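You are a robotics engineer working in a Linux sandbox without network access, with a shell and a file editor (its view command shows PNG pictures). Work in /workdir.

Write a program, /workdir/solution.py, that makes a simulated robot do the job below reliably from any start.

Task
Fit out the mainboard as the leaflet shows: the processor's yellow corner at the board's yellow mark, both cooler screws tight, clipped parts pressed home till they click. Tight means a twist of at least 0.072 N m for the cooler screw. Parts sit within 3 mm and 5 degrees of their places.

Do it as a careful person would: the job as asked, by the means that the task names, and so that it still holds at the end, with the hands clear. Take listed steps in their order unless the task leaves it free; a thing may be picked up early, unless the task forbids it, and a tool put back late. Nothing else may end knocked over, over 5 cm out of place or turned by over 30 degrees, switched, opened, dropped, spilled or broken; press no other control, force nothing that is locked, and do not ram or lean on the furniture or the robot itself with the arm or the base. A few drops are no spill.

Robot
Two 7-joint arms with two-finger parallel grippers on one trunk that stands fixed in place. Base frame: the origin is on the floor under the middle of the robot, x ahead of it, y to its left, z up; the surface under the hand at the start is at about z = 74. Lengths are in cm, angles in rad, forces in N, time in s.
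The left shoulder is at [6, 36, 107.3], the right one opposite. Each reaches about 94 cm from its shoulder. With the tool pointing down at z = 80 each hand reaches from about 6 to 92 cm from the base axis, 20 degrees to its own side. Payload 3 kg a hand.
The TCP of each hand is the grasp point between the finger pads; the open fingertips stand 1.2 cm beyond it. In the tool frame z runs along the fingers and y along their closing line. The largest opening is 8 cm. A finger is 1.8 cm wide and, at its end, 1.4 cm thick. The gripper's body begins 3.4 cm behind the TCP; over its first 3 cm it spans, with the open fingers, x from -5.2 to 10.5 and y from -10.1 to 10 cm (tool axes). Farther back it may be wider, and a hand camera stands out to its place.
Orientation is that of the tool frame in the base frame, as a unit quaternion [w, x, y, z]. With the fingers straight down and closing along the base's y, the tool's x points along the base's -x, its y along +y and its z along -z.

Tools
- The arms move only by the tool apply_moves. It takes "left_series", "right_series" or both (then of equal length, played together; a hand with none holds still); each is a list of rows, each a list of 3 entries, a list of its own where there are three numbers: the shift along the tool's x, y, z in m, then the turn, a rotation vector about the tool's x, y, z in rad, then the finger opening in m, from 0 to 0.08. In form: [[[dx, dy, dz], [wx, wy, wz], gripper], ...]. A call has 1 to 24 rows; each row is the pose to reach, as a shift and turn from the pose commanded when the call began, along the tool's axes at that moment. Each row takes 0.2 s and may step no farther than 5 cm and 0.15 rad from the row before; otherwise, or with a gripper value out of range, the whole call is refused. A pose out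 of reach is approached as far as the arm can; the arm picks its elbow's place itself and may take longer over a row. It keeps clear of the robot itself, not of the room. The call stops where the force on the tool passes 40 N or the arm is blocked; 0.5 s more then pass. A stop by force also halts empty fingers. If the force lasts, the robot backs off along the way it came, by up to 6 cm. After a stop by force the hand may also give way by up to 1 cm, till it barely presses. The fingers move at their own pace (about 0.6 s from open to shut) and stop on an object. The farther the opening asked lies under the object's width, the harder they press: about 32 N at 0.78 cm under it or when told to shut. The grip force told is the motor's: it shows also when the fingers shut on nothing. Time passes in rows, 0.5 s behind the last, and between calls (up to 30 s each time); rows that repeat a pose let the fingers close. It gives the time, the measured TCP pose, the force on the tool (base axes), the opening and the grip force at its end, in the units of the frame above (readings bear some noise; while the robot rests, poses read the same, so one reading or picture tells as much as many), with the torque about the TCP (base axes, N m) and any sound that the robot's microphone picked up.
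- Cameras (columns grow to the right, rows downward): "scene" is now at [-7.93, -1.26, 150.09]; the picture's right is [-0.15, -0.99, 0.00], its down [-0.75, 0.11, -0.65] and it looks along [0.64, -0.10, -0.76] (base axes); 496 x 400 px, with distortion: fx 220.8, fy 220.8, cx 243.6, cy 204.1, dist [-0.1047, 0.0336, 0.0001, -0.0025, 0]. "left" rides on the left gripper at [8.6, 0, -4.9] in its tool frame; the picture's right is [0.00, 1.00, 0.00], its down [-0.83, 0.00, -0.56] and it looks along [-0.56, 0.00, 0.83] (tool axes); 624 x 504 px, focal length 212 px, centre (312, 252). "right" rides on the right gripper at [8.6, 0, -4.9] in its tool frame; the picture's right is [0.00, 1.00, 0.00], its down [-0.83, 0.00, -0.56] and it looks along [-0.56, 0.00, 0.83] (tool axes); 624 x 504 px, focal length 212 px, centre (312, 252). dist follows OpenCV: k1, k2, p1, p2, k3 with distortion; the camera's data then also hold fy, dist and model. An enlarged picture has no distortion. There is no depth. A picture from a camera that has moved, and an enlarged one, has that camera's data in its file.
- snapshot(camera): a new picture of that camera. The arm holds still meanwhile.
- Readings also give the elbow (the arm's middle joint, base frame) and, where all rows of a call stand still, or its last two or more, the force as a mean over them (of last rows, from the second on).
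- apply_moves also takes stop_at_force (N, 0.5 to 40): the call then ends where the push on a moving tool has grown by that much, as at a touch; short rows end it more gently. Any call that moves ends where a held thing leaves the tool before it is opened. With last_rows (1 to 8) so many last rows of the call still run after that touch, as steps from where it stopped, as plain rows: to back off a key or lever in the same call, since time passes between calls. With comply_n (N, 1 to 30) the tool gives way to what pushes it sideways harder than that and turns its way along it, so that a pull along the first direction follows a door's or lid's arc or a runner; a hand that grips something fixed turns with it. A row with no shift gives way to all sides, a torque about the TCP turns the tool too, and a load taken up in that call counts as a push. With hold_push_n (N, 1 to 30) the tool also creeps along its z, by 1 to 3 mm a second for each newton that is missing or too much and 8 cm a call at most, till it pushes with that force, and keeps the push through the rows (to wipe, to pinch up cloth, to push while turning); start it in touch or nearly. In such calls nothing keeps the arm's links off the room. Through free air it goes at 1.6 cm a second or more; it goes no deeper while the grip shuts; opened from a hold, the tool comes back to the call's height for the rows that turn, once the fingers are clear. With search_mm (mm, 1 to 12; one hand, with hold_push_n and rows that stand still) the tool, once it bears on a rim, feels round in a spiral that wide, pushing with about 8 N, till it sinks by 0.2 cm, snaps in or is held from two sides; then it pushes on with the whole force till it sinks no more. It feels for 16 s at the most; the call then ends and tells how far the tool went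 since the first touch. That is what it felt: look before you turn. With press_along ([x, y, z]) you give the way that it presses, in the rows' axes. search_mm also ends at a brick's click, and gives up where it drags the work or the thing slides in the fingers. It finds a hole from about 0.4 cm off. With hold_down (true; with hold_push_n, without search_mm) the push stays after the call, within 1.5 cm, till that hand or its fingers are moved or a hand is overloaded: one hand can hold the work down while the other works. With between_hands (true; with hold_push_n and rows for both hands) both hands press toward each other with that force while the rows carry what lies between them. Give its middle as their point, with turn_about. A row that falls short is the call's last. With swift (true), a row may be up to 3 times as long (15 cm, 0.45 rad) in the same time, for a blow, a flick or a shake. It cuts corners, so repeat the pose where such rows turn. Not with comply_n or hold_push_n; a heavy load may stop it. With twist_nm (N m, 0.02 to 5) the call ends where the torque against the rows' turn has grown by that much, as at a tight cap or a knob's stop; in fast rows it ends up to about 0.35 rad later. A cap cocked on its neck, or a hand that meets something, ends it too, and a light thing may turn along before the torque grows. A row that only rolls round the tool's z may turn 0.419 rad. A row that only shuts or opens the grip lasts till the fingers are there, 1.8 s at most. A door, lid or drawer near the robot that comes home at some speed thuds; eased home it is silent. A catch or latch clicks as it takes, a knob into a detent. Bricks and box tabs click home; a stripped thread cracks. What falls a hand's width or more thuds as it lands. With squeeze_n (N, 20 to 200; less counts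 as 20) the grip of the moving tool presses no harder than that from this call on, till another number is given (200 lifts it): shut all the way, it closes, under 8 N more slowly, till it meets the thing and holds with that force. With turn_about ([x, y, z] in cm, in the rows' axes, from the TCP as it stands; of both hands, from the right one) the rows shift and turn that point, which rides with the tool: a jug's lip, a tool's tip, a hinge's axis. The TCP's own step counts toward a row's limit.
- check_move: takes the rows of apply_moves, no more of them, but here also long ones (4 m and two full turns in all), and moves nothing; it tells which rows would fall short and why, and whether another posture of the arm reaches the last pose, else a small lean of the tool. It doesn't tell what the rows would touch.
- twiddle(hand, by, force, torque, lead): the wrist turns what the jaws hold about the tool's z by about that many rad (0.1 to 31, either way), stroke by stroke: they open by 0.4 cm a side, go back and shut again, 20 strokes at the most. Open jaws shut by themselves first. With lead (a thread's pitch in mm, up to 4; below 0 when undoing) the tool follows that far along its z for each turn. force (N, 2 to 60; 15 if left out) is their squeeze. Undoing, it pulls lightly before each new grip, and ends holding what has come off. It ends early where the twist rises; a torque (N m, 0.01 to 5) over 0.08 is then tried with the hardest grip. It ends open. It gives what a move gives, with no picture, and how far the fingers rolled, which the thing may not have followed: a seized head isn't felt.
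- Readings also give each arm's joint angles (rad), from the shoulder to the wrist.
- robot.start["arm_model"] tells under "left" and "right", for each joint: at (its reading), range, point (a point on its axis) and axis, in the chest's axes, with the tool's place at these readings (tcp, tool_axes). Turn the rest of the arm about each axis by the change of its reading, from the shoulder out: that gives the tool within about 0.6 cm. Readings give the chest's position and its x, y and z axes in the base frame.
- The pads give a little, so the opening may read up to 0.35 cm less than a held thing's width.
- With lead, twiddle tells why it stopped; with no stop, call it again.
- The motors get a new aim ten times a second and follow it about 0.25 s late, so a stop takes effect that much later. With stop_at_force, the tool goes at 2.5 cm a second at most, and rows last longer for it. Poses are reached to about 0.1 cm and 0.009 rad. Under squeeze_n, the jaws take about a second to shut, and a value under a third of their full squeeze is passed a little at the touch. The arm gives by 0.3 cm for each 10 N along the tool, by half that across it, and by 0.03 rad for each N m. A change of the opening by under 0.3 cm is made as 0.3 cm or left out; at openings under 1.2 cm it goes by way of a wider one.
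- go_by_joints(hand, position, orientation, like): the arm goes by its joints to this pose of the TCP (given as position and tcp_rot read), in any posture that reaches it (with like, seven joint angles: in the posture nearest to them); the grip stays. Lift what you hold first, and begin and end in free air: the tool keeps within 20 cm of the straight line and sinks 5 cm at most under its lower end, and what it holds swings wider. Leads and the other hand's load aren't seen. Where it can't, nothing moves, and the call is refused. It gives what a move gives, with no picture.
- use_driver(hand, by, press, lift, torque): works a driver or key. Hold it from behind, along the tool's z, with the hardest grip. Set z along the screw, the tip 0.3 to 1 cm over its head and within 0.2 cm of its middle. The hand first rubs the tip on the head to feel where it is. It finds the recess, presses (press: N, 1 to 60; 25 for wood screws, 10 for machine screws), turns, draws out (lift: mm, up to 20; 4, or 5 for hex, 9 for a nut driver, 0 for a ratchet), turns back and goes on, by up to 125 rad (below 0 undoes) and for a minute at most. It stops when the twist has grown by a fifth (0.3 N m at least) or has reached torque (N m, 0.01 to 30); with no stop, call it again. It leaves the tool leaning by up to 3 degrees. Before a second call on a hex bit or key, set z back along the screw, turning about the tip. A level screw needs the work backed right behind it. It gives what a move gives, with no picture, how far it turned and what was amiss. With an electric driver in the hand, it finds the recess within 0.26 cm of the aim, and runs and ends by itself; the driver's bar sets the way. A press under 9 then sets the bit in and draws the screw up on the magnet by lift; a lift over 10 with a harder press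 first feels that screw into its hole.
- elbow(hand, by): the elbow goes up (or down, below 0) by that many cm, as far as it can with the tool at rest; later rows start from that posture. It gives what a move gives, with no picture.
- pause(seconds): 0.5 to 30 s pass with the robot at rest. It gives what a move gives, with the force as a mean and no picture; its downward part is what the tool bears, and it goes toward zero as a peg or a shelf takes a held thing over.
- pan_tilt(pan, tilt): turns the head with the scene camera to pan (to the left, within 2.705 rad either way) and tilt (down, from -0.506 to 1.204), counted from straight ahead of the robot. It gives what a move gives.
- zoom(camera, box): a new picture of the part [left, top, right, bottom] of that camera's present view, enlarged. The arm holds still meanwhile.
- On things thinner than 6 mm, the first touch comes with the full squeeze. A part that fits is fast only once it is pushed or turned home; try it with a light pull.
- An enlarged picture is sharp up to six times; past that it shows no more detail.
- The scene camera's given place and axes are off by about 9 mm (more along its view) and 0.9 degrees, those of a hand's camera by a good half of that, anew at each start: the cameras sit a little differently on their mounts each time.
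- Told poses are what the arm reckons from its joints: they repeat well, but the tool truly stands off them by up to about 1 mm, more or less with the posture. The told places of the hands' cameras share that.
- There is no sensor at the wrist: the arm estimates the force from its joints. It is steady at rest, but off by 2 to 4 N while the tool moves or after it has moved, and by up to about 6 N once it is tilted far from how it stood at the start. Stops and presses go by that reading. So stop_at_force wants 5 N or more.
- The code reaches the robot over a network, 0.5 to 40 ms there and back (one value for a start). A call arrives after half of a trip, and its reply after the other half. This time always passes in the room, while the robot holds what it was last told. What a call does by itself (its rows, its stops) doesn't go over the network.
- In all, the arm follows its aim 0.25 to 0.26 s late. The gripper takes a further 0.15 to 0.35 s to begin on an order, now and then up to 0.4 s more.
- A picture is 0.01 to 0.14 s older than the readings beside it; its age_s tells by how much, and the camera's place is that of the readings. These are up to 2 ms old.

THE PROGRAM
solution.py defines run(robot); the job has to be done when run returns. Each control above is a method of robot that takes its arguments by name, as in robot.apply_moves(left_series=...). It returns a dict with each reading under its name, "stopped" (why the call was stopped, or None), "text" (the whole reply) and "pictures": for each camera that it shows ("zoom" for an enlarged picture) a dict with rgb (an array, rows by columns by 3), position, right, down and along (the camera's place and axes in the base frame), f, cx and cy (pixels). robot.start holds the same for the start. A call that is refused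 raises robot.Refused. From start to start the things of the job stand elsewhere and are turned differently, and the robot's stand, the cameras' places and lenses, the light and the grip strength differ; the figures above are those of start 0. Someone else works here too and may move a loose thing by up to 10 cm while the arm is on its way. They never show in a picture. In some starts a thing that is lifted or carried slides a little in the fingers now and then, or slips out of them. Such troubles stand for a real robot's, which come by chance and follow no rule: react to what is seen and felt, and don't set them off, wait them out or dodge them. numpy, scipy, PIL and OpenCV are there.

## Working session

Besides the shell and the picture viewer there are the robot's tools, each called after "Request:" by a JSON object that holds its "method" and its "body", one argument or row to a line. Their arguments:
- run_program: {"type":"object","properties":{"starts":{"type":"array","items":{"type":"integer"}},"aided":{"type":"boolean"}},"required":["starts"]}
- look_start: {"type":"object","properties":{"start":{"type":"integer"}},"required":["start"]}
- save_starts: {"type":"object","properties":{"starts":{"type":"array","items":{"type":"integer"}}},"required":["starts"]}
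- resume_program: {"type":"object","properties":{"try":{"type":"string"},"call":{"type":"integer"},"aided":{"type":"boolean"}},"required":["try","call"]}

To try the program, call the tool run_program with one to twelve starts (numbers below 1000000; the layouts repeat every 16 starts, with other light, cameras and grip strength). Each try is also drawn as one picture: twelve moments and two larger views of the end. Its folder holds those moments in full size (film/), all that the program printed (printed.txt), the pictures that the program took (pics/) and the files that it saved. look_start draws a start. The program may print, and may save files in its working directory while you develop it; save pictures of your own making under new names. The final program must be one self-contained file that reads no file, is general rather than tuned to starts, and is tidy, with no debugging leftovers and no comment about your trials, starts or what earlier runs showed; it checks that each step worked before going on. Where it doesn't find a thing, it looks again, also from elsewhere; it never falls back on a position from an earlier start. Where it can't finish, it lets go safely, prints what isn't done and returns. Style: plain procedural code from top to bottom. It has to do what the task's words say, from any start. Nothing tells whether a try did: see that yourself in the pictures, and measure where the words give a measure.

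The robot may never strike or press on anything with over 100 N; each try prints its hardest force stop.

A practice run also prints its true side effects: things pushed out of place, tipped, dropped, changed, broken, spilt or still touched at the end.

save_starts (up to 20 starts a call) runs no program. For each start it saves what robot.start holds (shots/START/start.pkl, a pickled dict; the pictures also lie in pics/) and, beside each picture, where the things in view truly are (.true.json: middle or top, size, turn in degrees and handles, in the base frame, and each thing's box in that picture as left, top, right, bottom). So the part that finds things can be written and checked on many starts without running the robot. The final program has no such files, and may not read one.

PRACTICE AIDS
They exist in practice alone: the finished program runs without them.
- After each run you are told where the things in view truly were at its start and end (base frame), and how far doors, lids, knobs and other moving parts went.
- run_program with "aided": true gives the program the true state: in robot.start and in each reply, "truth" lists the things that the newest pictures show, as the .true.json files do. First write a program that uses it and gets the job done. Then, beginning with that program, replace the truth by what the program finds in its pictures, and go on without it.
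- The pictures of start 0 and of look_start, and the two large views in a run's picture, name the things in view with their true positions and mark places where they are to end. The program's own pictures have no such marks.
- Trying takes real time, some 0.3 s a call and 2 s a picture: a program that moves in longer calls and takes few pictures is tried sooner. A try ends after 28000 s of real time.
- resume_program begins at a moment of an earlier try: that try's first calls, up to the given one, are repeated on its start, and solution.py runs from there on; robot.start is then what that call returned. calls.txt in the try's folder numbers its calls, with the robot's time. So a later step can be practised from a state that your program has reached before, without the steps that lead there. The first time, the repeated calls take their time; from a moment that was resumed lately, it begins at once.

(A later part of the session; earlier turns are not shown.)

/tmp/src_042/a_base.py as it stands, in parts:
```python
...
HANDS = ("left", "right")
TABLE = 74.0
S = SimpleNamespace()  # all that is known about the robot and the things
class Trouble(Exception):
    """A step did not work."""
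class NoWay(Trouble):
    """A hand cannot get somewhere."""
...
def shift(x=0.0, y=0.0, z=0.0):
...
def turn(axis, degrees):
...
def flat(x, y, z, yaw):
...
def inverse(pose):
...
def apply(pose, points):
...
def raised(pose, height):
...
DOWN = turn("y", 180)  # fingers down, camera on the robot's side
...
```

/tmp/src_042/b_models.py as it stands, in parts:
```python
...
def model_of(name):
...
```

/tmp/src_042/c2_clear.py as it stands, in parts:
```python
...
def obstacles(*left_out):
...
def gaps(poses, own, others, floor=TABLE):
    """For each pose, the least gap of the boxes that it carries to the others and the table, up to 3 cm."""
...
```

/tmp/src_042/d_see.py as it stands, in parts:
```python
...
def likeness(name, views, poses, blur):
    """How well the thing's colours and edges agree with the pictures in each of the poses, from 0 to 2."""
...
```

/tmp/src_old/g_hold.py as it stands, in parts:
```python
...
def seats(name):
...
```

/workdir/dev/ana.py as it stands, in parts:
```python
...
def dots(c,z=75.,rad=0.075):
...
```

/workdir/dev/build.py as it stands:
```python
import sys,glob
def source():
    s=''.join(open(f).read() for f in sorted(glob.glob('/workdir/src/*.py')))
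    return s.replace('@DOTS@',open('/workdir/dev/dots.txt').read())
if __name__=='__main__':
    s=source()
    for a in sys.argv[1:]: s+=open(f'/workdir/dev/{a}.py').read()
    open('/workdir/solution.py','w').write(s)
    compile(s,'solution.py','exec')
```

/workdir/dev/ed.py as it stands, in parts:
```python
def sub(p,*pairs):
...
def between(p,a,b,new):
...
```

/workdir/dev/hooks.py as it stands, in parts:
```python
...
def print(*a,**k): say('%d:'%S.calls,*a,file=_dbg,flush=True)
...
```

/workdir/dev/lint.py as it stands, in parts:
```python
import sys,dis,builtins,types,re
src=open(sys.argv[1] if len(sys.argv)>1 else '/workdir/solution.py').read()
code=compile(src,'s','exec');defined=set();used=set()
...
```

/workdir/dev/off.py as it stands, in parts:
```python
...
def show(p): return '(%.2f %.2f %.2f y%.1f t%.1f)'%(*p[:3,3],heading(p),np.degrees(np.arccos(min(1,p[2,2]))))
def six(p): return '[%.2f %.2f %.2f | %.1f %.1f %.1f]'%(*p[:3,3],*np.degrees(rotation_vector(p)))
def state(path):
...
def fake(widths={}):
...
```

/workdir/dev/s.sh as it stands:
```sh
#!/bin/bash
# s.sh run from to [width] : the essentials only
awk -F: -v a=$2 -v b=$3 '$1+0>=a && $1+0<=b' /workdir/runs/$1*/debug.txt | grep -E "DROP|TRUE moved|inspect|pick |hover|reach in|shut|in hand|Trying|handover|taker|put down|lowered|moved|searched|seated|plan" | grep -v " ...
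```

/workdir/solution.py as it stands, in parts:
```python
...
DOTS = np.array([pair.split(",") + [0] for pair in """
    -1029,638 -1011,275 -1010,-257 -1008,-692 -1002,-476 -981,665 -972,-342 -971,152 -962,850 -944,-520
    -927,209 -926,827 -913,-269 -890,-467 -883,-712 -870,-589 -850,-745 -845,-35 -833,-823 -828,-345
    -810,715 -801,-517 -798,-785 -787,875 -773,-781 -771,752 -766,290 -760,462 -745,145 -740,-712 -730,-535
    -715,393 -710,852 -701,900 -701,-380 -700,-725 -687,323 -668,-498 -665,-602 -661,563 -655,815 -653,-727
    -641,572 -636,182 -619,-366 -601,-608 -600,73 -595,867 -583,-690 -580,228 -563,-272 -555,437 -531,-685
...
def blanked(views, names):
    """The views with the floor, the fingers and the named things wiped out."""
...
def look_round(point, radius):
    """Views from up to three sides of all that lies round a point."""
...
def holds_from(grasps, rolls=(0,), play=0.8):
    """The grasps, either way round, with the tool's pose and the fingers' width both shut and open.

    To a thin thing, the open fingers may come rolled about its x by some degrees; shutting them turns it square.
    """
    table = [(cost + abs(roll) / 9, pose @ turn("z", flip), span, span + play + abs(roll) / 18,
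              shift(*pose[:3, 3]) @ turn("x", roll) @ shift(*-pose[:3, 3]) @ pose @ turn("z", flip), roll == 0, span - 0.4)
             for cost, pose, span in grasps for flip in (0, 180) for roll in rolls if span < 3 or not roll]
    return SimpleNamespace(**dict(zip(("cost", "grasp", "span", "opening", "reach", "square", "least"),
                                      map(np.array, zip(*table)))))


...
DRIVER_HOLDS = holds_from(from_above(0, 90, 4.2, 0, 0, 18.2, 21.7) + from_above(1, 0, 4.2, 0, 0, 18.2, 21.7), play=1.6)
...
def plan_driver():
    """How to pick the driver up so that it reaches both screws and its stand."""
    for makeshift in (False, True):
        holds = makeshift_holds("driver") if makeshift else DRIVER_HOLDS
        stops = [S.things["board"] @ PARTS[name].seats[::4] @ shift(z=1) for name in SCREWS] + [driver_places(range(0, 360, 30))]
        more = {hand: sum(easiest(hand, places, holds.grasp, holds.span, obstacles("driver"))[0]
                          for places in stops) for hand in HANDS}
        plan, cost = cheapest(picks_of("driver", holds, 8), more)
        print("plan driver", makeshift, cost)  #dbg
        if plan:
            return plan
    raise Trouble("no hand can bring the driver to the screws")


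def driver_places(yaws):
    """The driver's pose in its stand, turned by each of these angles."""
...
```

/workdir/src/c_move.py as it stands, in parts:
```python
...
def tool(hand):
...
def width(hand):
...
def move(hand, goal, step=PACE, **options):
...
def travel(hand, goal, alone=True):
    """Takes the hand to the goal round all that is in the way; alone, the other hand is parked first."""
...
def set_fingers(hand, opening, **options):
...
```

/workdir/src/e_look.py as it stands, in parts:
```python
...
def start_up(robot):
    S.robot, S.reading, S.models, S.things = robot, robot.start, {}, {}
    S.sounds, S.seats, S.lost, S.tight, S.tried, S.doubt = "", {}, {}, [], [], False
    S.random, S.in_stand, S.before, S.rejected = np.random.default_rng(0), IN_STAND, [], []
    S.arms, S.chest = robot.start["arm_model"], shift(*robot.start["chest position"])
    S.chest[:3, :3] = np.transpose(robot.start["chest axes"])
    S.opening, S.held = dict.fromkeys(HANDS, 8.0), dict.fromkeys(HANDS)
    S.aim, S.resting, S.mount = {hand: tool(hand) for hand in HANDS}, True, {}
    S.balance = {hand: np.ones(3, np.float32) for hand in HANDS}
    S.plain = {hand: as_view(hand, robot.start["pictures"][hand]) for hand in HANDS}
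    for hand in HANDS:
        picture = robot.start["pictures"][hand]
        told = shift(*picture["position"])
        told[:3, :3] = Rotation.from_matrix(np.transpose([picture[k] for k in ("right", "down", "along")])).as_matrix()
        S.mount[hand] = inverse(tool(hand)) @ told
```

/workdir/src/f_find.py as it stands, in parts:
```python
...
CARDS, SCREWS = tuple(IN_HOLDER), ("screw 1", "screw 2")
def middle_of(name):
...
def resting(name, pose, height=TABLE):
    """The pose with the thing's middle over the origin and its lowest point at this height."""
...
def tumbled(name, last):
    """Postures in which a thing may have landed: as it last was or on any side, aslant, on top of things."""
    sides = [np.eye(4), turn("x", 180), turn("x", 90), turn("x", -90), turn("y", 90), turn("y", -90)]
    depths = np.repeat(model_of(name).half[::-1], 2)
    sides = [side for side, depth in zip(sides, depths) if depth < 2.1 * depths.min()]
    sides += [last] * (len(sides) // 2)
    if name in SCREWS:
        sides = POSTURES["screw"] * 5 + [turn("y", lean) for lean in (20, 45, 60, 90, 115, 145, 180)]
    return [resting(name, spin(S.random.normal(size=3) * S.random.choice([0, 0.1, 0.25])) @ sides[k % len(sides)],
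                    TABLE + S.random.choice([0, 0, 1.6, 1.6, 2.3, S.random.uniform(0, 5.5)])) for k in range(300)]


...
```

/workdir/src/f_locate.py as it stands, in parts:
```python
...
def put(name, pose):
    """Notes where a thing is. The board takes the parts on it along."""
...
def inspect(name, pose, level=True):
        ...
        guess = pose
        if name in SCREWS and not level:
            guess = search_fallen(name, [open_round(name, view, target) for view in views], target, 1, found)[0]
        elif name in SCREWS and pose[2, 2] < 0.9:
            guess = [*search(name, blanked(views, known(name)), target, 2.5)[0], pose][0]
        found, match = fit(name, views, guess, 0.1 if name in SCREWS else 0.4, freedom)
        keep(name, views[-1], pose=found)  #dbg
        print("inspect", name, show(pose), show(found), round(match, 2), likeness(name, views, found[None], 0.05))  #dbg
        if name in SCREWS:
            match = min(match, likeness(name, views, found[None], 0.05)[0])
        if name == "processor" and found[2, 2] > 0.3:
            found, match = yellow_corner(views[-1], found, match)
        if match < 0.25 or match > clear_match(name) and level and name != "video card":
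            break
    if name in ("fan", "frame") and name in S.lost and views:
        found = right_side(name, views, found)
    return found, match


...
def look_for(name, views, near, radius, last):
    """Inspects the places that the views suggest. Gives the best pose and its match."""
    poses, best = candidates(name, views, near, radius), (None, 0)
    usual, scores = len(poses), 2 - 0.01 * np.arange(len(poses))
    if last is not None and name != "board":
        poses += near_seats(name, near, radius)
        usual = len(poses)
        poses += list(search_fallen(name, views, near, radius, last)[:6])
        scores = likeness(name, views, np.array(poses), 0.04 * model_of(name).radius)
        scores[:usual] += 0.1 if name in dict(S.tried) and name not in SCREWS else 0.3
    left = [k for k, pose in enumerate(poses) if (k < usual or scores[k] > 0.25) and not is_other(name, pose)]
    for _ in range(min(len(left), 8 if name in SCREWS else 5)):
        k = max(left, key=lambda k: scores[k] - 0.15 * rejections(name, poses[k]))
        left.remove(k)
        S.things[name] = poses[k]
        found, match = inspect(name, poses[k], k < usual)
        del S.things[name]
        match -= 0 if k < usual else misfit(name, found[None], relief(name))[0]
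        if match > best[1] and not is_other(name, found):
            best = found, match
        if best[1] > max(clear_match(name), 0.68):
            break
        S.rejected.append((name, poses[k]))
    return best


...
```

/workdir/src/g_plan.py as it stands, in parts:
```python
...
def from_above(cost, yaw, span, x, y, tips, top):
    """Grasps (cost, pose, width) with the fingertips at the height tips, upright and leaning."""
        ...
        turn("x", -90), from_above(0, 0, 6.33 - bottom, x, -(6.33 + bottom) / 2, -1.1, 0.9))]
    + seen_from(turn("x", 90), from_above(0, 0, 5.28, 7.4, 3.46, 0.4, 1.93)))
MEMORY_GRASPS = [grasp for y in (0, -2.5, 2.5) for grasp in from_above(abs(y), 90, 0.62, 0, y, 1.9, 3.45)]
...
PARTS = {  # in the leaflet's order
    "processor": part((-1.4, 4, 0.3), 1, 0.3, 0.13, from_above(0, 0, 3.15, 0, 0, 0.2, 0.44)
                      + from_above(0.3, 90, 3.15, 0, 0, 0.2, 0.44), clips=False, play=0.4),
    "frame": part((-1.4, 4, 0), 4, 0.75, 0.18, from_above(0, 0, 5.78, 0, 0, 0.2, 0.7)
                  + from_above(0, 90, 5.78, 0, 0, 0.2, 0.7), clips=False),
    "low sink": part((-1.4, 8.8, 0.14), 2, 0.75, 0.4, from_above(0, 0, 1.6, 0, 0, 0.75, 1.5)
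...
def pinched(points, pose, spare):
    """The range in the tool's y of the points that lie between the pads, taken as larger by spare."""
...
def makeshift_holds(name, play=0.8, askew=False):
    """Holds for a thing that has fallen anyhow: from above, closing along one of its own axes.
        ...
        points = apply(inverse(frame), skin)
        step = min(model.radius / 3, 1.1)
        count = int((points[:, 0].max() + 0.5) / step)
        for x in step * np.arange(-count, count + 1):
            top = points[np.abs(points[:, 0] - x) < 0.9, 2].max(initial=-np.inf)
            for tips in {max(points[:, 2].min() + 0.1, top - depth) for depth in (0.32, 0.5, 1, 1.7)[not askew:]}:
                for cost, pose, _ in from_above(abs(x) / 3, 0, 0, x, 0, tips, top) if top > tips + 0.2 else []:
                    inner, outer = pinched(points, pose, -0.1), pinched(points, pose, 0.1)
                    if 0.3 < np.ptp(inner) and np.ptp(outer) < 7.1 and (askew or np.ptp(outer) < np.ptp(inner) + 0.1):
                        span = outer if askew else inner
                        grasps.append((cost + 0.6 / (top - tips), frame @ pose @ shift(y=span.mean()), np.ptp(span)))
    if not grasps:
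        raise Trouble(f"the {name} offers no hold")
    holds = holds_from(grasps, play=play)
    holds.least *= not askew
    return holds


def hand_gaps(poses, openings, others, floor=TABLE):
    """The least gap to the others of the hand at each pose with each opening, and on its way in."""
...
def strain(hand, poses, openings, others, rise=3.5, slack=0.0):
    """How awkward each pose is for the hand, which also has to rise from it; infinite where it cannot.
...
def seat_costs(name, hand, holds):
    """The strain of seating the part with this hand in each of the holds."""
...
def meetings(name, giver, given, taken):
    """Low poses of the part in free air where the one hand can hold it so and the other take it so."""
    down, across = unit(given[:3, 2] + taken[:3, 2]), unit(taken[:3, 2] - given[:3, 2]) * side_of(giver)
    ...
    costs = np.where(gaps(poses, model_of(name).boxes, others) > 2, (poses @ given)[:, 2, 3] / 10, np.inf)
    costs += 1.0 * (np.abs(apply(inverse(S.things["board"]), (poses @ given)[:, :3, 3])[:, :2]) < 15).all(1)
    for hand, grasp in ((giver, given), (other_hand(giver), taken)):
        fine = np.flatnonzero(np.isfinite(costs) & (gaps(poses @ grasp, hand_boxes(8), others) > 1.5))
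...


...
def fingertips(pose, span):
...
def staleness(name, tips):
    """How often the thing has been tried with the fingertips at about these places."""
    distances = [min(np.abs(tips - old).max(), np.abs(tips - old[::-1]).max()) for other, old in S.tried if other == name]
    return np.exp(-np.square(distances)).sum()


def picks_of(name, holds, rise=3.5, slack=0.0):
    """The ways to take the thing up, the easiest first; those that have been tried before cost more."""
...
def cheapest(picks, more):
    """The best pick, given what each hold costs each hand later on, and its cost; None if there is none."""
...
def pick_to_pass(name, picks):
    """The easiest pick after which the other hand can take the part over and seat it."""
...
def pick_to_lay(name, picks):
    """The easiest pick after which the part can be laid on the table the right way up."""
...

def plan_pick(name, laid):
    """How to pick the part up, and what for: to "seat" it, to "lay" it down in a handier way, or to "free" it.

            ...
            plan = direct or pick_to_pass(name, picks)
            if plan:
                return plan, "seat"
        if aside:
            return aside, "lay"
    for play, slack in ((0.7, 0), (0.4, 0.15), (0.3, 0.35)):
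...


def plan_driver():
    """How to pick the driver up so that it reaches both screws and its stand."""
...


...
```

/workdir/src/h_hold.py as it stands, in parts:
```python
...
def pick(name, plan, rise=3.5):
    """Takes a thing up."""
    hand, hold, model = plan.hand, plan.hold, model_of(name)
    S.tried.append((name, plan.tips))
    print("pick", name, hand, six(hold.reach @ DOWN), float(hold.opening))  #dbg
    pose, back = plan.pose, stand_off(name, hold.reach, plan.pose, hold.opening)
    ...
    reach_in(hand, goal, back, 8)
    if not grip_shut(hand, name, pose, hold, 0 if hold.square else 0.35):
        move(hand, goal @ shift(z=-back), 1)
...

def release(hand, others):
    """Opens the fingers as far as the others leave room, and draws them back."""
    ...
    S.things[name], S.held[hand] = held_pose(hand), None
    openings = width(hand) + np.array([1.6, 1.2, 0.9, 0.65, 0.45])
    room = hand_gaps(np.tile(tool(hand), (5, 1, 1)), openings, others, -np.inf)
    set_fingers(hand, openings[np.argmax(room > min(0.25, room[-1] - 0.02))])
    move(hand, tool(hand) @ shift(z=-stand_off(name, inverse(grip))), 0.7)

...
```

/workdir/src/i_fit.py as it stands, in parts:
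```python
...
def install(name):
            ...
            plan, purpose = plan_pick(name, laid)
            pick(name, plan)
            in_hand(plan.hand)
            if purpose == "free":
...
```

View /tmp/a.png

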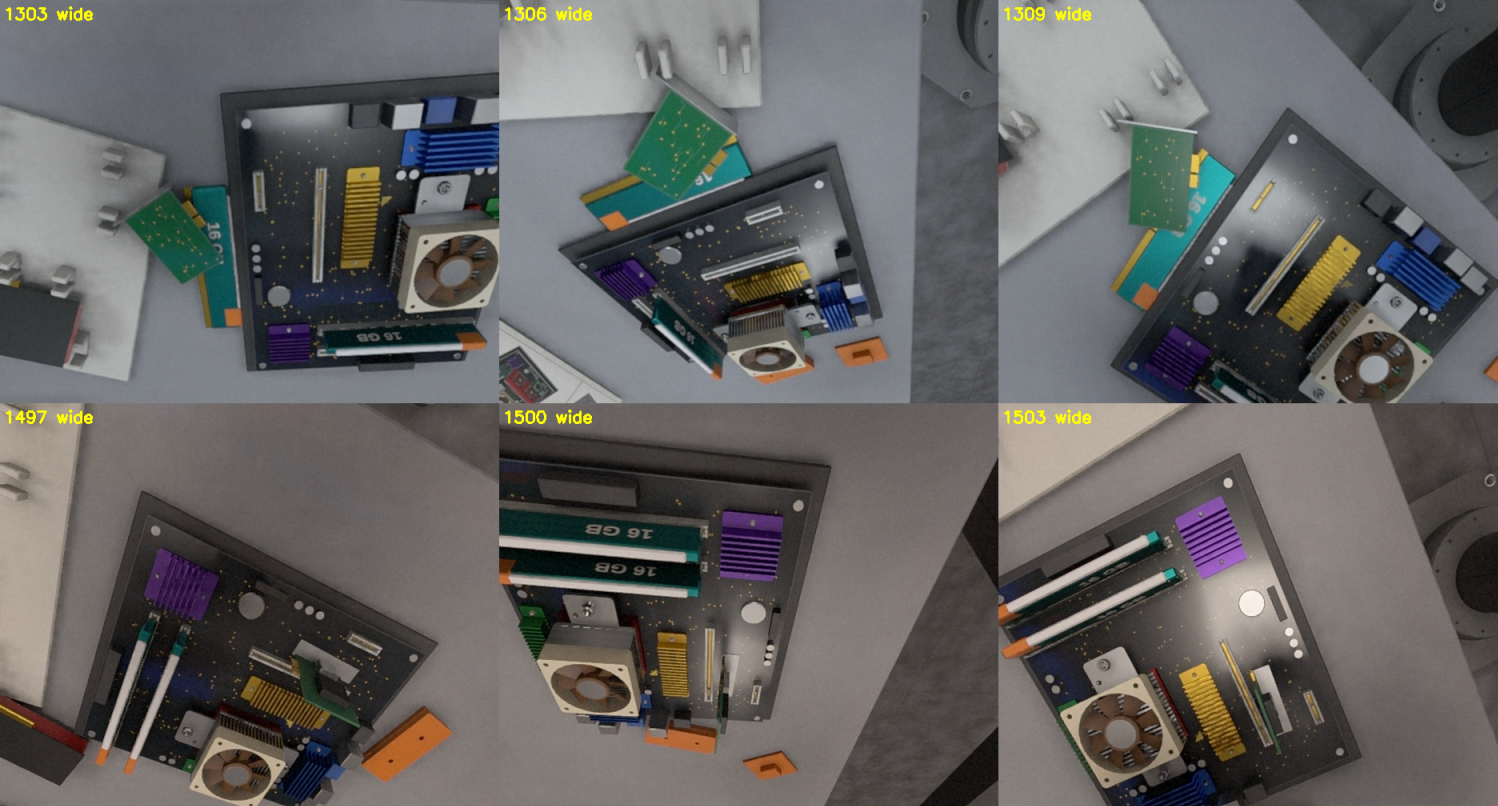

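```bash
cd /workdir && echo == 244; grep -E "DROP |TRUE moved (network|video)|handover" runs/043_start244/debug.txt | cut -c1-110 | tail -9; echo == 246; grep -E "DROP |TRUE moved (screw|block|cooler screw b|.*holder|.*rest)" runs/043_start246/debug.txt | cut -c1-110 | tail; tail -12 runs/043_start246/printed.txt | cut -c1-300; echo == 252V;  dev/s.sh 043_start252 2207 2690 120 | grep -vE "reach in|hover|plan" | head -48
```

```text
== 244
646: handover (57.86 23.20 82.50 y-74.0 t51.6) [0.00 0.01 3.36 | 18.8 -18.8 88.6] 0.62
751: DROP network card (39.40 -12.91 81.14 y-87.3 t0.3)
757: TRUE moved network card [-1.2, -44.4, 0.7] -49.0 90 first [ 51.  -43.5  77.6  -7.    0.1]
1610: handover (44.22 18.72 81.69 y149.7 t48.6) [0.30 -0.97 5.30 | 0.0 -0.0 0.0] 2.1
1642: DROP video card (42.94 -10.51 81.99 y-71.6 t3.4)
1652: TRUE moved video card [22.6, -16.4, 4.0] 172.0 80 first [ 67.6 -22.4  75.1   8.8   9. ]
1837: TRUE moved video card [23.0, -16.3, 4.0] 175.0 79 first [ 67.6 -22.4  75.1   8.8   9. ]
2044: TRUE moved video card [23.3, -16.3, 3.9] 179.0 78 first [ 67.6 -22.4  75.1   8.8   9. ]
2148: TRUE moved video card [23.5, -16.2, 3.9] -180.0 78 first [ 67.6 -22.4  75.1   8.8   9. ]
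== 246
505: DROP driver (58.32 -21.91 85.55 y-70.7 t0.2)
639: DROP memory 1 (49.59 -24.75 85.06 y-121.9 t2.9)
979: DROP network card (47.23 -19.54 81.03 y-90.5 t0.1)
1237: DROP video card (48.05 5.49 83.99 y22.0 t40.6)
1247: TRUE moved screw block [50.9, 17.9, 74.7] 43.0 0 first [50.3  9.5 74.7  0.   0. ]
1271: TRUE moved processor rest [48.6, 26.6, 74.7] -165.0 0 first [48.6 18.3 74.7 -8.3  0. ]
memory 1 FAILED 620 1 ['677 e fingers did not get hold of the memory 1', '698 e fingers did not get hold of the memory 1', '747 e fingers did not get hold of the memory 1']
network card OK 961 1 ['1034 the fingers met something', '1103 the fingers met something']
video card OK 1188 1 ['1499 the video card does not click home']
1628 done 13
== 252V
2207: inspect N (65.04 -2.64 73.99 y-3.0 t6.2) (62.94 -2.52 73.31 y0.9 t23.9) 0.51 [0.58]
2207: !!: the N is not to be seen
2212: inspect V (67.58 -35.09 76.30 y72.9 t90.0) (67.60 -35.15 76.29 y73.3 t90.0) 0.59 [1.27]
2215: inspect V (67.58 -35.09 76.30 y72.9 t90.0) (67.62 -35.02 76.64 y72.3 t94.3) 0.62 [1.33]
2215: pick V right [7.40 0.26 3.44 | -89.6 -9.4 9.4] 6.59
2225: shut 5.62 5.79
2228: TRUE moved N [54.4, -10.2, 79.2] 0.0 90
2228: in hand V [-0.01 0.08 0.02 | -0.7 0.5 -0.0] 0.74 5.6
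2228: handover (47.18 -2.80 83.89 y-168.3 t63.8) [0.30 -0.97 5.56 | 0.0 -24.0 0.0] 2.1
2239: in hand V [0.00 0.05 -0.03 | -0.5 -0.1 -0.1] 0.9 5.6
2242: taker sees [-0.10 -0.01 -0.03 | -0.8 -0.6 0.2] 0.9
2248: shut 2.11 2.1
2253: in hand V [0.01 0.03 -0.00 | 0.1 1.4 0.3] 1.0 2.11
2257: DROP V (54.92 -10.99 82.92 y-81.7 t5.0)
2260: !!: DROPPED V
2266: TRUE moved V [54.6, -12.5, 78.0] -95.0 101
2266: TRUE moved N [55.3, -12.4, 77.0] -5.0 90
2277: inspect V (57.77 -11.15 79.70 y-95.2 t107.1) (57.83 -11.17 79.77 y-95.4 t104.9) 0.87 [1.38]
2280: inspect V (57.77 -11.15 79.70 y-95.2 t107.1) (57.84 -11.17 79.71 y-95.3 t101.8) 0.74 [1.32]
2283: inspect V (50.76 -14.07 78.76 y85.3 t82.6) (50.88 -13.97 78.35 y84.2 t79.8) 0.69 [1.21]
2286: inspect V (50.76 -14.07 78.76 y85.3 t82.6) (50.77 -13.88 78.64 y84.6 t80.2) 0.55 [1.22]
2289: inspect V (50.84 -14.18 77.89 y85.2 t78.2) (51.07 -14.29 77.99 y86.6 t82.3) 0.74 [1.28]
2292: inspect V (50.84 -14.18 77.89 y85.2 t78.2) (50.74 -14.15 77.91 y84.9 t80.6) 0.52 [1.15]
2296: inspect V (57.95 -11.17 78.56 y-95.6 t90.6) (57.91 -11.16 79.52 y-95.8 t100.9) 0.84 [1.39]
2299: inspect V (57.95 -11.17 78.56 y-95.6 t90.6) (57.84 -11.16 79.67 y-95.5 t101.2) 0.78 [1.33]
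2303: inspect V (39.19 -21.42 74.60 y-90.3 t0.0) (39.03 -21.43 74.60 y-90.1 t0.0) 0.17 [0.03]
2303: pick V left [7.40 0.10 3.44 | -0.0 -127.3 -127.3] 6.59
2316: !!: the fingers met something
2323: TRUE moved V [54.7, -12.1, 78.0] -100.0 101
2323: TRUE moved N [55.1, -12.5, 77.0] -9.0 90
2323: inspect V (50.95 -14.00 77.93 y85.7 t80.6) (50.99 -13.54 77.94 y81.3 t80.6) 0.69 [1.25]
2326: inspect V (50.95 -14.00 77.93 y85.7 t80.6) (50.71 -13.39 78.51 y79.4 t79.3) 0.59 [1.21]
2326: pick V left [7.40 0.10 3.44 | -0.0 -127.3 -127.3] 6.59
2345: !!: the fingers met something
2364: inspect V (57.79 -10.95 77.90 y-98.6 t85.4) (57.89 -11.13 79.48 y-100.0 t101.0) 0.87 [1.37]
2367: inspect V (57.79 -10.95 77.90 y-98.6 t85.4) (57.83 -11.12 79.63 y-99.9 t101.2) 0.79 [1.32]
2370: inspect V (50.59 -13.41 77.85 y80.4 t73.4) (50.66 -13.36 78.03 y80.0 t74.7) 0.71 [1.24]
2373: inspect V (50.59 -13.41 77.85 y80.4 t73.4) (50.66 -13.40 77.98 y80.2 t74.1) 0.51 [1.09]
2376: inspect V (57.69 -11.00 79.12 y-98.5 t96.9) (57.84 -11.09 79.57 y-99.9 t102.4) 0.88 [1.37]
2379: inspect V (57.69 -11.00 79.12 y-98.5 t96.9) (57.82 -11.16 79.58 y-99.9 t100.5) 0.71 [1.29]
2383: inspect V (39.29 -21.55 74.60 y-86.9 t0.0) (39.79 -19.55 74.60 y-90.1 t0.0) 0.23 [0.09]
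2386: inspect V (55.99 -11.74 75.88 y-93.2 t0.0) (56.12 -11.81 75.88 y-98.7 t0.0) 0.31 [0.12]
2390: inspect V (55.99 -11.74 75.88 y-93.2 t0.0) (56.54 -12.21 73.78 y-98.7 t14.6) 0.32 [0.27]
2390: pick V left [7.40 0.10 3.44 | -90.0 -0.0 0.0] 6.59
2402: shut 5.6 5.79
2405: in hand V [-0.00 0.08 0.05 | -0.1 0.3 -0.6] 0.97 5.6
2405: handover (58.15 27.42 85.19 y-0.1 t45.0) [0.30 -0.97 5.30 | -0.0 -0.0 -180.0] 2.1
2414: in hand V [0.00 0.02 0.00 | 0.1 0.1 0.1] 0.99 5.58
```

```bash
cd /workdir && for n in "memory 1" "memory 2" "network card" "video card" processor frame "low sink" "tall sink" "drive sink" "chipset sink" cooler fan; do echo -n "$n: "; for f in runs/042*/debug.txt runs/043*/debug.txt; do awk -v n="inspect $n" 'index($0,n){l=$0} index($0,": pick " substr(n,9)){if(l){print l;exit}}' $f; done | sed -E 's/.* ([0-9.]+) \[([0-9.]+)\]/\1\/\2/' | sed -E 's/(\.[0-9]{2})[0-9]+/\1/g' | sort -t/ -k2 -n | head -5 | tr '\n' ' '; echo; done; cat dev/ed.py; cat dev/t8b.py
```

```text
memory 1: 0.38/0.36 0.81/0.74 0.83/0.76 0.76/0.80 0.66/1.07 
memory 2: 0.62/0.57 0.8/1.00 0.65/1.05 0.72/1.08 0.74/1.08 
network card: 0.82/0.93 0.78/0.94 0.79/0.96 0.7/1.00 0.72/1.00 
video card: 0.63/1.24 0.77/1.31 0.62/1.33 0.75/1.34 0.71/1.38 
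processor: 0.91/0.97 0.88/1.03 0.89/1.06 0.9/1.06 0.9/1.06 
frame: 0.93/1.48 0.83/1.50 0.89/1.50 0.94/1.50 0.92/1.52 
low sink: 0.87/1.28 0.91/1.31 0.96/1.36 0.88/1.39 0.93/1.39 
tall sink: 0.92/1.27 0.95/1.33 0.93/1.40 0.9/1.41 0.95/1.41 
drive sink: 0.95/1.15 0.89/1.19 0.92/1.20 0.96/1.20 0.93/1.21 
chipset sink: 0.82/1.36 0.95/1.36 0.9/1.37 0.91/1.37 0.92/1.38 
cooler: 0.64/0.89 0.81/1.07 0.84/1.11 0.85/1.13 0.86/1.13 
fan: 0.97/1.05 0.97/1.12 0.98/1.16 0.97/1.19 0.97/1.2 
def sub(p,*pairs):
    p='/workdir/src/'+p+'.py';s=open(p).read()
    for a,b in zip(pairs[::2],pairs[1::2]):
        assert s.count(a)==1,(p,a,s.count(a))
        s=s.replace(a,b)
    open(p,'w').write(s)
def between(p,a,b,new):
    p='/workdir/src/'+p+'.py';s=open(p).read();i=s.index(a);j=s.index(b,i) if b else len(s)
    open(p,'w').write(s[:i]+new+s[j:])
exec(open('/workdir/dev/t8.py').read().split("if __name__=='__main__':\n  for")[0])
_print=print
def print(*a,**k): pass
def desc(plan,aside=False): return '%s%s lean%.0f'%(plan.hand[0],' ASIDE'*aside,np.degrees(np.arccos(min(1,-(plan.pose@plan.hold.reach)[2,2]))))
if __name__=='__main__':
  for s in map(int,sys.argv[1:]):
    world(s);S.tried=[];S.in_stand=IN_STAND;out=[]
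    for name in PARTS:
        t=time.time()
        try:
            plan,aside=plan_pick(name,False);d=desc(plan,aside)
            if d[1:]!=' lean0': out.append(name+': '+d)
        except Trouble as e: out.append('TROUBLE %s'%e)
        if time.time()-t>12: out.append('slow %s %.1f'%(name,time.time()-t))
        S.things[name]=S.things['board']@PARTS[name].seats[0]
        if name=='screw 2':
            try: out.append('driver '+desc(plan_driver()))
            except Trouble as e: out.append('TROUBLE %s'%e)
    _print(s,'; '.join(out),flush=True)
```

```bash
cd /workdir && cp -r src /workdir/dev/src_043 && cat > /tmp/e1.py <<'E'
exec(open('dev/ed.py').read())
sub('g_plan',
'from_above(0, 0, 5.28, 7.4, 3.46, 0.4, 1.93)','from_above(0, 0, 5.5, 7.4, 3.5, 0.4, 1.93)',
'np.ptp(outer) < 7.1 and','np.ptp(outer) < 7.2 and',
'''        raise Trouble(f"the {name} offers no hold")''','''        raise NoWay(f"the {name} offers no hold")''',
'''    costs += 1.0 * (np.abs(apply(inverse(S.things["board"]), (poses @ given)[:, :3, 3])[:, :2]) < 15).all(1)
''','''    under = np.array([shift(*apply(pose, model_of(name).middle)[:2], TABLE + 2) for pose in poses])
    costs += gaps(under, (np.eye(4)[None], np.array([[6, 6, 2]])), others, -np.inf) < 0  # bare table is the safest
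    costs += np.maximum(S.table_edge + 14 - under[:, 0, 3], 0) / 5
''',
'''    distances = [min(np.abs(tips - old).max(), np.abs(tips - old[::-1]).max()) for other, old in S.tried if other == name]
    return np.exp(-np.square(distances)).sum()
''','''    distances = [min(np.abs(tips - old.tips).max(), np.abs(tips - old.tips[::-1]).max())
                 for old in S.tried.get(name, [])]
    return np.exp(-np.square(distances)).sum()
''')
between('g_plan','def plan_pick(','def plan_driver(','''def plan_hold(name, holds, laid, slack=0.0):
    """How to pick the part up in one of the holds, to "seat" it or to "lay" it down in a handier way.

    It is laid down where there is no other way, or, unless that has been done before, only an awkward one.
    """
    picks = picks_of(name, holds, slack=slack)
    direct, cost = cheapest(picks, {hand: seat_costs(name, hand, holds) for hand in HANDS})
    print("plan", name, slack, len(picks), round(float(cost), 1))  #dbg
    aside = pick_to_lay(name, picks) if cost > 6 else None
    if laid or name in CARDS + SCREWS or not aside:
        plan = direct or pick_to_pass(name, picks)
        if plan:
            return plan, "seat"
    if aside:
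        return aside, "lay"
    raise NoWay(f"no hand can take the {name}")


def plan_free(name, play, slack):
    """How to pick a hemmed-in part up anyhow, so as to put it down on the bare table."""
    for plan in picks_of(name, makeshift_holds(name, play, askew=True), slack=slack):
        print("plan askew", name, play, round(float(plan.cost), 1))  #dbg
        return plan, "free"
    raise NoWay(f"no hand can take the {name}")


def plan_drag(name):
    """How to slide a part that lies flat away from the things round it, with the shut fingers on top of it."""
    model, pose, others = model_of(name), S.things[name], obstacles(name)
    skin, middle = apply(pose, np.vstack([model.face, model.edge])), middle_of(name)
    top = skin[np.linalg.norm((skin - middle)[:, :2], axis=1) < 1.2, 2].max(initial=-np.inf)
    if not TABLE < top < TABLE + 3:
        raise NoWay(f"the {name} does not lie flat")
    steps = np.array([flat(0, 0, 0, yaw) @ shift(length) @ turn("z", -yaw) for yaw in range(0, 360, 20)
                      for length in np.arange(0, 12, 0.5)])
    gap = gaps(steps @ pose, model.cores, others, -np.inf).reshape(18, -1)
    room = gaps(steps @ shift(*middle[:2]) @ resting(name, pose), model.cores, others, -np.inf)
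    passable = np.minimum.accumulate(gap, 1).ravel() > min(gap[0, 0], 0) - 0.1
    inside = skin[:, 0].min() + steps[:, 0, 3] > min(S.table_edge + 3, skin[:, 0].min())
    costs = np.linalg.norm(steps[:, :2, 3], axis=1) / 8 - room.clip(None, 2.8)
    costs[~(passable & inside & (room > max(room[0], 0) + 0.6))] = np.inf
    touches = np.array([touch for yaw in range(0, 360, 30)
                        for _, touch, _ in from_above(0, yaw, 0, *middle[:2], top, top + 0.05)[:5]])
    for step in steps[np.argsort(costs)[:min(8, np.isfinite(costs).sum())]]:
        table = [sum(strain(hand, move_ @ touches, np.zeros(len(touches)), others) for move_ in (np.eye(4), step))
                 + 20 * (1 + touches[:, 2, 2]) for hand in HANDS]
        if np.isfinite(table).any():
            side, k = np.unravel_index(np.argmin(table), (2, len(touches)))
            print("plan drag", name, step[:2, 3], round(top, 2), np.min(table).round(1))  #dbg
            return SimpleNamespace(hand=HANDS[side], touch=touches[k], step=step, tips=fingertips(touches[k], 0)), "drag"
    raise NoWay(f"the {name} cannot be slid clear")


def plan_pick(name, laid):
    """How to get at the part, and what for. A method that has failed where the part now lies comes last."""
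    methods = [lambda: plan_hold(name, PARTS[name].holds, laid),
               lambda: plan_hold(name, makeshift_holds(name), laid),
               lambda: plan_drag(name),
               lambda: plan_hold(name, makeshift_holds(name, 0.4), laid, 0.15),
               lambda: plan_free(name, 0.7, 0),
               lambda: plan_free(name, 0.4, 0.15),
               lambda: plan_free(name, 0.3, 0.35)]
    failed = [old.method for old in S.tried.get(name, []) if np.linalg.norm(old.middle - middle_of(name)) < 1]
    for k in sorted(range(len(methods)), key=lambda k: max(failed.count(k) - (k == 0), 0)):
        try:
            plan, purpose = methods[k]()
        except NoWay:
            continue
        S.tried.setdefault(name, []).append(SimpleNamespace(method=k, tips=plan.tips, middle=middle_of(name)))
        return plan, purpose
    raise Trouble(f"no hand can take the {name}")


''')
sub('g_plan','''        if plan:
            return plan
    raise Trouble("no hand can bring''','''        if plan:
            S.tried.setdefault("driver", []).append(plan)
            return plan
    raise Trouble("no hand can bring''')
sub('h_hold','''    S.tried.append((name, plan.tips))
''','',
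'''hold, 0 if hold.square else 0.35):''','''hold, 0.06 * hold.span if hold.square else 0.35):''',
'''    openings = width(hand) + np.array([1.6, 1.2, 0.9, 0.65, 0.45])
    room = hand_gaps(np.tile(tool(hand), (5, 1, 1)), openings, others, -np.inf)
    set_fingers(hand, openings[np.argmax(room > min(0.25, room[-1] - 0.02))])
''','''    widest = np.clip(np.ptp(pinched(model_of(name).edge, inverse(grip), 0.25)), width(hand), width(hand) + 0.6)
    openings = widest + np.array([0.45, 0.65, 0.9, 1.2, 1.6])
    room = hand_gaps(np.tile(raised(tool(hand), -0.2), (5, 1, 1)), openings, others, -np.inf)
    set_fingers(hand, openings[room > 0.15].max(initial=openings[0]))
''',
'''def release(hand, others):''','''def drag(name, plan):
    """Slides a flat thing over the table with the shut fingers on top of it."""
    set_fingers(plan.hand, 0)
    travel(plan.hand, raised(plan.touch, 1.5))
    move(plan.hand, raised(plan.touch, -0.6), 0.3, stop_at_force=6)
    down = S.aim[plan.hand][:3, :3].T @ [0, 0, -1]
    move(plan.hand, plan.step @ S.aim[plan.hand], 0.4, hold_push_n=8, press_along=down.tolist())
    print("dragged", six(inverse(plan.step @ plan.touch) @ tool(plan.hand)), brief(S.reading, {plan.hand + "_series": 0}))  #dbg
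    move(plan.hand, raised(tool(plan.hand), 3), 0.7)
    put(name, plan.step @ S.things[name])


def release(hand, others):''')
sub('i_fit','''            pick(name, plan)
''','''            if purpose == "drag":
                drag(name, plan)
                continue
            pick(name, plan)
''')
sub('e_look','''S.tight, S.tried, S.doubt = "", {}, {}, [], [], False''','''S.tight, S.tried, S.doubt = "", {}, {}, [], {}, False''')
sub('f_locate','name in dict(S.tried)','name in S.tried',
'''        if name in SCREWS:
            match = min(match, likeness(name, views, found[None], 0.05)[0])
''','''        if name in SCREWS + CARDS:
            ends = np.array([found, found @ turn("z", 180)][:1 + name.startswith("memory")])  # told by its orange end
            scores = likeness(name, views, ends, 0.05)
            found, match = ends[scores.argmax()], min(match, scores.max() + 0.05 * (name in CARDS))
''')
sub('f_find','''    sides += [last] * (len(sides) // 2)
''','''    sides += [last] * (len(sides) // 2)
    if name == "network card":
        sides = sides * 2 + [turn("y", -90)]  # it can stand on its bracket
''')
E
python3 /tmp/e1.py && python3 dev/build.py hooks && python3 dev/lint.py
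cat > dev/t21.py <<'E'
exec(open('/workdir/dev/off.py').read())
def brief(*a): return ''
for spec in sys.argv[1:]:
    run,call,name=spec.split(':')
    state(f'{run}*/state_trouble_{call}.pkl');S.tried={};S.held={h:None for h in HANDS};fake()
    if name not in S.things: S.things[name]=S.lost[name]
    print('==',spec,show(S.things[name]))
    for k in range(int(3)):
        t=time.time()
        try:
            plan,purpose=plan_pick(name,False)
            print(' ->',S.tried[name][-1].method,purpose,plan.hand,six(plan.hold.reach@DOWN) if purpose!='drag' else show(plan.touch@DOWN),'%.0fs'%(time.time()-t))
        except Trouble as e: print(e);break
E
python3 dev/t21.py "043_start245:1005:memory 2" "043_start246:677:memory 1" "043_start251:742:memory 2" "043_start241:1315:network card" "043_start243:467:screw 1" 2>&1 | cut -c1-150
```

```text
undefined set()
unused {'__static_attributes__', '__doc__', '_os', 'restore', '__firstlineno__', '__qualname__', '__module__'}
S ['aim', 'arms', 'balance', 'before', 'calls', 'chest', 'doubt', 'held', 'idle', 'in_stand', 'lost', 'models', 'mount', 'noway', 'opening', 'origin', 'plain', 'random', 'reading', 'rejected', 'resting', 'robot', 'seats', 'sounds', 'table_edge', 'things', 'tight', 'tried', 'troubles', 'truth']
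long [1293, 1615, 1669, 1967, 1995, 2633, 2635, 2639, 2650, 2664, 2675, 2678, 2683]
== 043_start245:1005:memory 2 (57.75 -24.15 74.31 y-90.6 t80.8)
plan memory 2 0.0 0 inf
plan memory 2 0.0 0 inf
plan drag memory 2 [ 6.578 -2.394] 75.12 0.9
 -> 2 drag right (57.58 -22.43 76.32 y-60.0 t0.0) 5s
plan memory 2 0.0 0 inf
plan memory 2 0.0 0 inf
plan memory 2 0.15 0 inf
plan askew memory 2 0.7 2.9
 -> 4 free left [1.25 -4.56 0.11 | -15.2 79.7 -16.3] 11s
plan memory 2 0.0 0 inf
plan memory 2 0.0 0 inf
plan memory 2 0.15 0 inf
plan askew memory 2 0.4 2.9
 -> 5 free left [1.46 3.36 0.11 | 6.6 68.7 7.7] 11s
== 043_start246:677:memory 1 (50.72 -25.84 74.31 y-92.2 t77.2)
plan memory 1 0.0 0 inf
plan memory 1 0.0 0 inf
plan drag memory 1 [-1.5   -2.598] 75.29 0.6
 -> 2 drag left (50.81 -24.13 76.49 y-90.0 t0.0) 1s
plan memory 1 0.0 0 inf
plan memory 1 0.0 0 inf
plan memory 1 0.15 0 inf
plan askew memory 1 0.7 2.3
 -> 4 free left [1.37 -3.31 0.47 | -7.8 76.9 -10.1] 10s
plan memory 1 0.0 0 inf
plan memory 1 0.0 0 inf
plan memory 1 0.15 0 inf
plan askew memory 1 0.4 2.5
 -> 5 free left [1.42 3.68 0.94 | 12.4 76.5 15.2] 10s
== 043_start251:742:memory 2 (60.49 -9.90 75.60 y-173.7 t52.3)
plan memory 2 0.0 0 inf
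plan askew memory 2 0.7 1.7
 -> 4 free left [0.15 4.86 3.38 | 69.0 -16.7 -141.2] 9s
plan memory 2 0.0 0 inf
plan askew memory 2 0.4 1.6
 -> 5 free left [-0.49 3.23 2.34 | 62.4 -24.1 -128.2] 11s
plan memory 2 0.0 0 inf
plan askew memory 2 0.3 1.6
 -> 6 free left [-0.49 2.57 2.36 | -25.9 -47.6 50.6] 11s
== 043_start241:1315:network card (69.09 -2.72 75.37 y76.1 t89.8)
plan network card 0.0 0 inf
plan network card 0.0 0 inf
plan drag network card [4. 0.] 75.51 0.5
 -> 2 drag right (72.19 -2.65 76.71 y0.0 t0.0) 2s
plan network card 0.0 0 inf
plan network card 0.0 0 inf
plan network card 0.15 59 inf
 -> 3 seat left [0.92 0.80 3.00 | -69.2 -69.2 -69.4] 4s
plan network card 0.0 0 inf
plan network card 0.0 0 inf
plan askew network card 0.7 1.3
 -> 4 free right [0.27 0.80 4.24 | -70.0 75.4 86.3] 9s
== 043_start243:467:screw 1 (51.63 0.23 74.18 y7.3 t75.0)
plan screw 1 0.0 2 inf
 -> 0 lay left [-1.07 0.00 1.44 | 0.0 -39.0 0.0] 7s
plan screw 1 0.0 2 inf
 -> 0 lay left [-1.07 0.00 1.44 | 0.0 -39.0 0.0] 7s
plan screw 1 0.0 4 9.8
 -> 1 seat right [-1.38 0.00 1.71 | 0.0 -39.0 0.0] 24s
```

```bash
cd /workdir
cat > dev/build.py <<'E'
import sys,glob
def source():
    s=''.join(open(f).read() for f in sorted(glob.glob('/workdir/src/*.py')))
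    return s.replace('@DOTS@',open('/workdir/dev/dots.txt').read())
if __name__=='__main__':
    s=source()
    if sys.argv[1:]==['final']: s=''.join(l for l in s.splitlines(True) if '#dbg' not in l)
    else:
        for a in sys.argv[1:]: s+=open(f'/workdir/dev/{a}.py').read()
    open('/workdir/solution.py','w').write(s)
    compile(s,'solution.py','exec')
E
python3 dev/build.py final && python3 dev/lint.py && awk 'length>120{print FILENAME":"FNR": "$0}' src/*.py | grep -v '#dbg'; wc solution.py; python3 -m pyflakes solution.py 2>&1 | head
```

```text
undefined set()
unused {'__qualname__', '__firstlineno__', 'run', '__module__', '__doc__', '__static_attributes__'}
S ['aim', 'arms', 'balance', 'before', 'chest', 'doubt', 'held', 'idle', 'in_stand', 'lost', 'models', 'mount', 'opening', 'origin', 'plain', 'random', 'reading', 'rejected', 'resting', 'robot', 'seats', 'sounds', 'table_edge', 'things', 'tight', 'tried']
long [1286, 1596, 1649, 1944, 1972]
src/f_find.py:137:     below[:, :2, 3] += near[:2] + S.random.normal(size=(len(below), 2)) * S.random.uniform(0.05, 0.5, (len(below), 1)) * min(radius, 10)
src/f_locate.py:201:     searches = [(30, board_changes)] * (name in SCREWS) + [(10 + size, lambda: blanked(look_round(near, 10 + size), wiped))]
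src/g_plan.py:26:               shift(*pose[:3, 3]) @ turn("x", roll) @ shift(*-pose[:3, 3]) @ pose @ turn("z", flip), roll == 0, span - 0.4)
src/g_plan.py:324:             return SimpleNamespace(hand=HANDS[side], touch=touches[k], step=step, tips=fingertips(touches[k], 0)), "drag"
src/g_plan.py:352:         stops = [S.things["board"] @ PARTS[name].seats[::4] @ shift(z=1) for name in SCREWS] + [driver_places(range(0, 360, 30))]
  2559  15928 124708 solution.py
python3.13: No module named pyflakes
```

```bash
cd /workdir && cat > /tmp/e2.py <<'E'
exec(open('dev/ed.py').read())
sub('f_find','''    below[:, :2, 3] += near[:2] + S.random.normal(size=(len(below), 2)) * S.random.uniform(0.05, 0.5, (len(below), 1)) * min(radius, 10)
''','''    scatter = S.random.uniform(0.05, 0.5, (len(below), 1)) * min(radius, 10)
    below[:, :2, 3] += near[:2] + S.random.normal(size=(len(below), 2)) * scatter
''')
sub('f_locate','''    searches = [(30, board_changes)] * (name in SCREWS) + [(10 + size, lambda: blanked(look_round(near, 10 + size), wiped))]
''','''    searches = [(30, board_changes)] * (name in SCREWS)
    searches += [(10 + size, lambda: blanked(look_round(near, 10 + size), wiped))]
''')
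sub('g_plan','''    table = [(cost + abs(roll) / 9, pose @ turn("z", flip), span, span + play + abs(roll) / 18,
              shift(*pose[:3, 3]) @ turn("x", roll) @ shift(*-pose[:3, 3]) @ pose @ turn("z", flip), roll == 0, span - 0.4)
''','''    table = [(cost + abs(roll) / 9, pose @ turn("z", flip), span, span - 0.4, span + play + abs(roll) / 18,
              shift(*pose[:3, 3]) @ turn("x", roll) @ shift(*-pose[:3, 3]) @ pose @ turn("z", flip), roll == 0)
''','''("cost", "grasp", "span", "opening", "reach", "square", "least")''','''("cost", "grasp", "span", "least", "opening", "reach", "square")''',
'''            return SimpleNamespace(hand=HANDS[side], touch=touches[k], step=step, tips=fingertips(touches[k], 0)), "drag"
''','''            plan = SimpleNamespace(hand=HANDS[side], touch=touches[k], step=step, tips=fingertips(touches[k], 0))
            return plan, "drag"
''',
'''        table = [sum(strain(hand, move_ @ touches, np.zeros(len(touches)), others) for move_ in (np.eye(4), step))
''','''        table = [sum(strain(hand, ends, np.zeros(len(touches)), others) for ends in (touches, step @ touches))
''',
'''    for makeshift in (False, True):
        holds = makeshift_holds("driver") if makeshift else DRIVER_HOLDS
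        stops = [S.things["board"] @ PARTS[name].seats[::4] @ shift(z=1) for name in SCREWS] + [driver_places(range(0, 360, 30))]
''','''    stops = [S.things["board"] @ PARTS[name].seats[::4] @ shift(z=1) for name in SCREWS]
    stops.append(driver_places(range(0, 360, 30)))
    for makeshift in (False, True):
        holds = makeshift_holds("driver") if makeshift else DRIVER_HOLDS
''')
E
python3 /tmp/e2.py && python3 dev/build.py final && python3 dev/lint.py | tail -1 && cp solution.py dev/final_044.py
```

```text
long []
```

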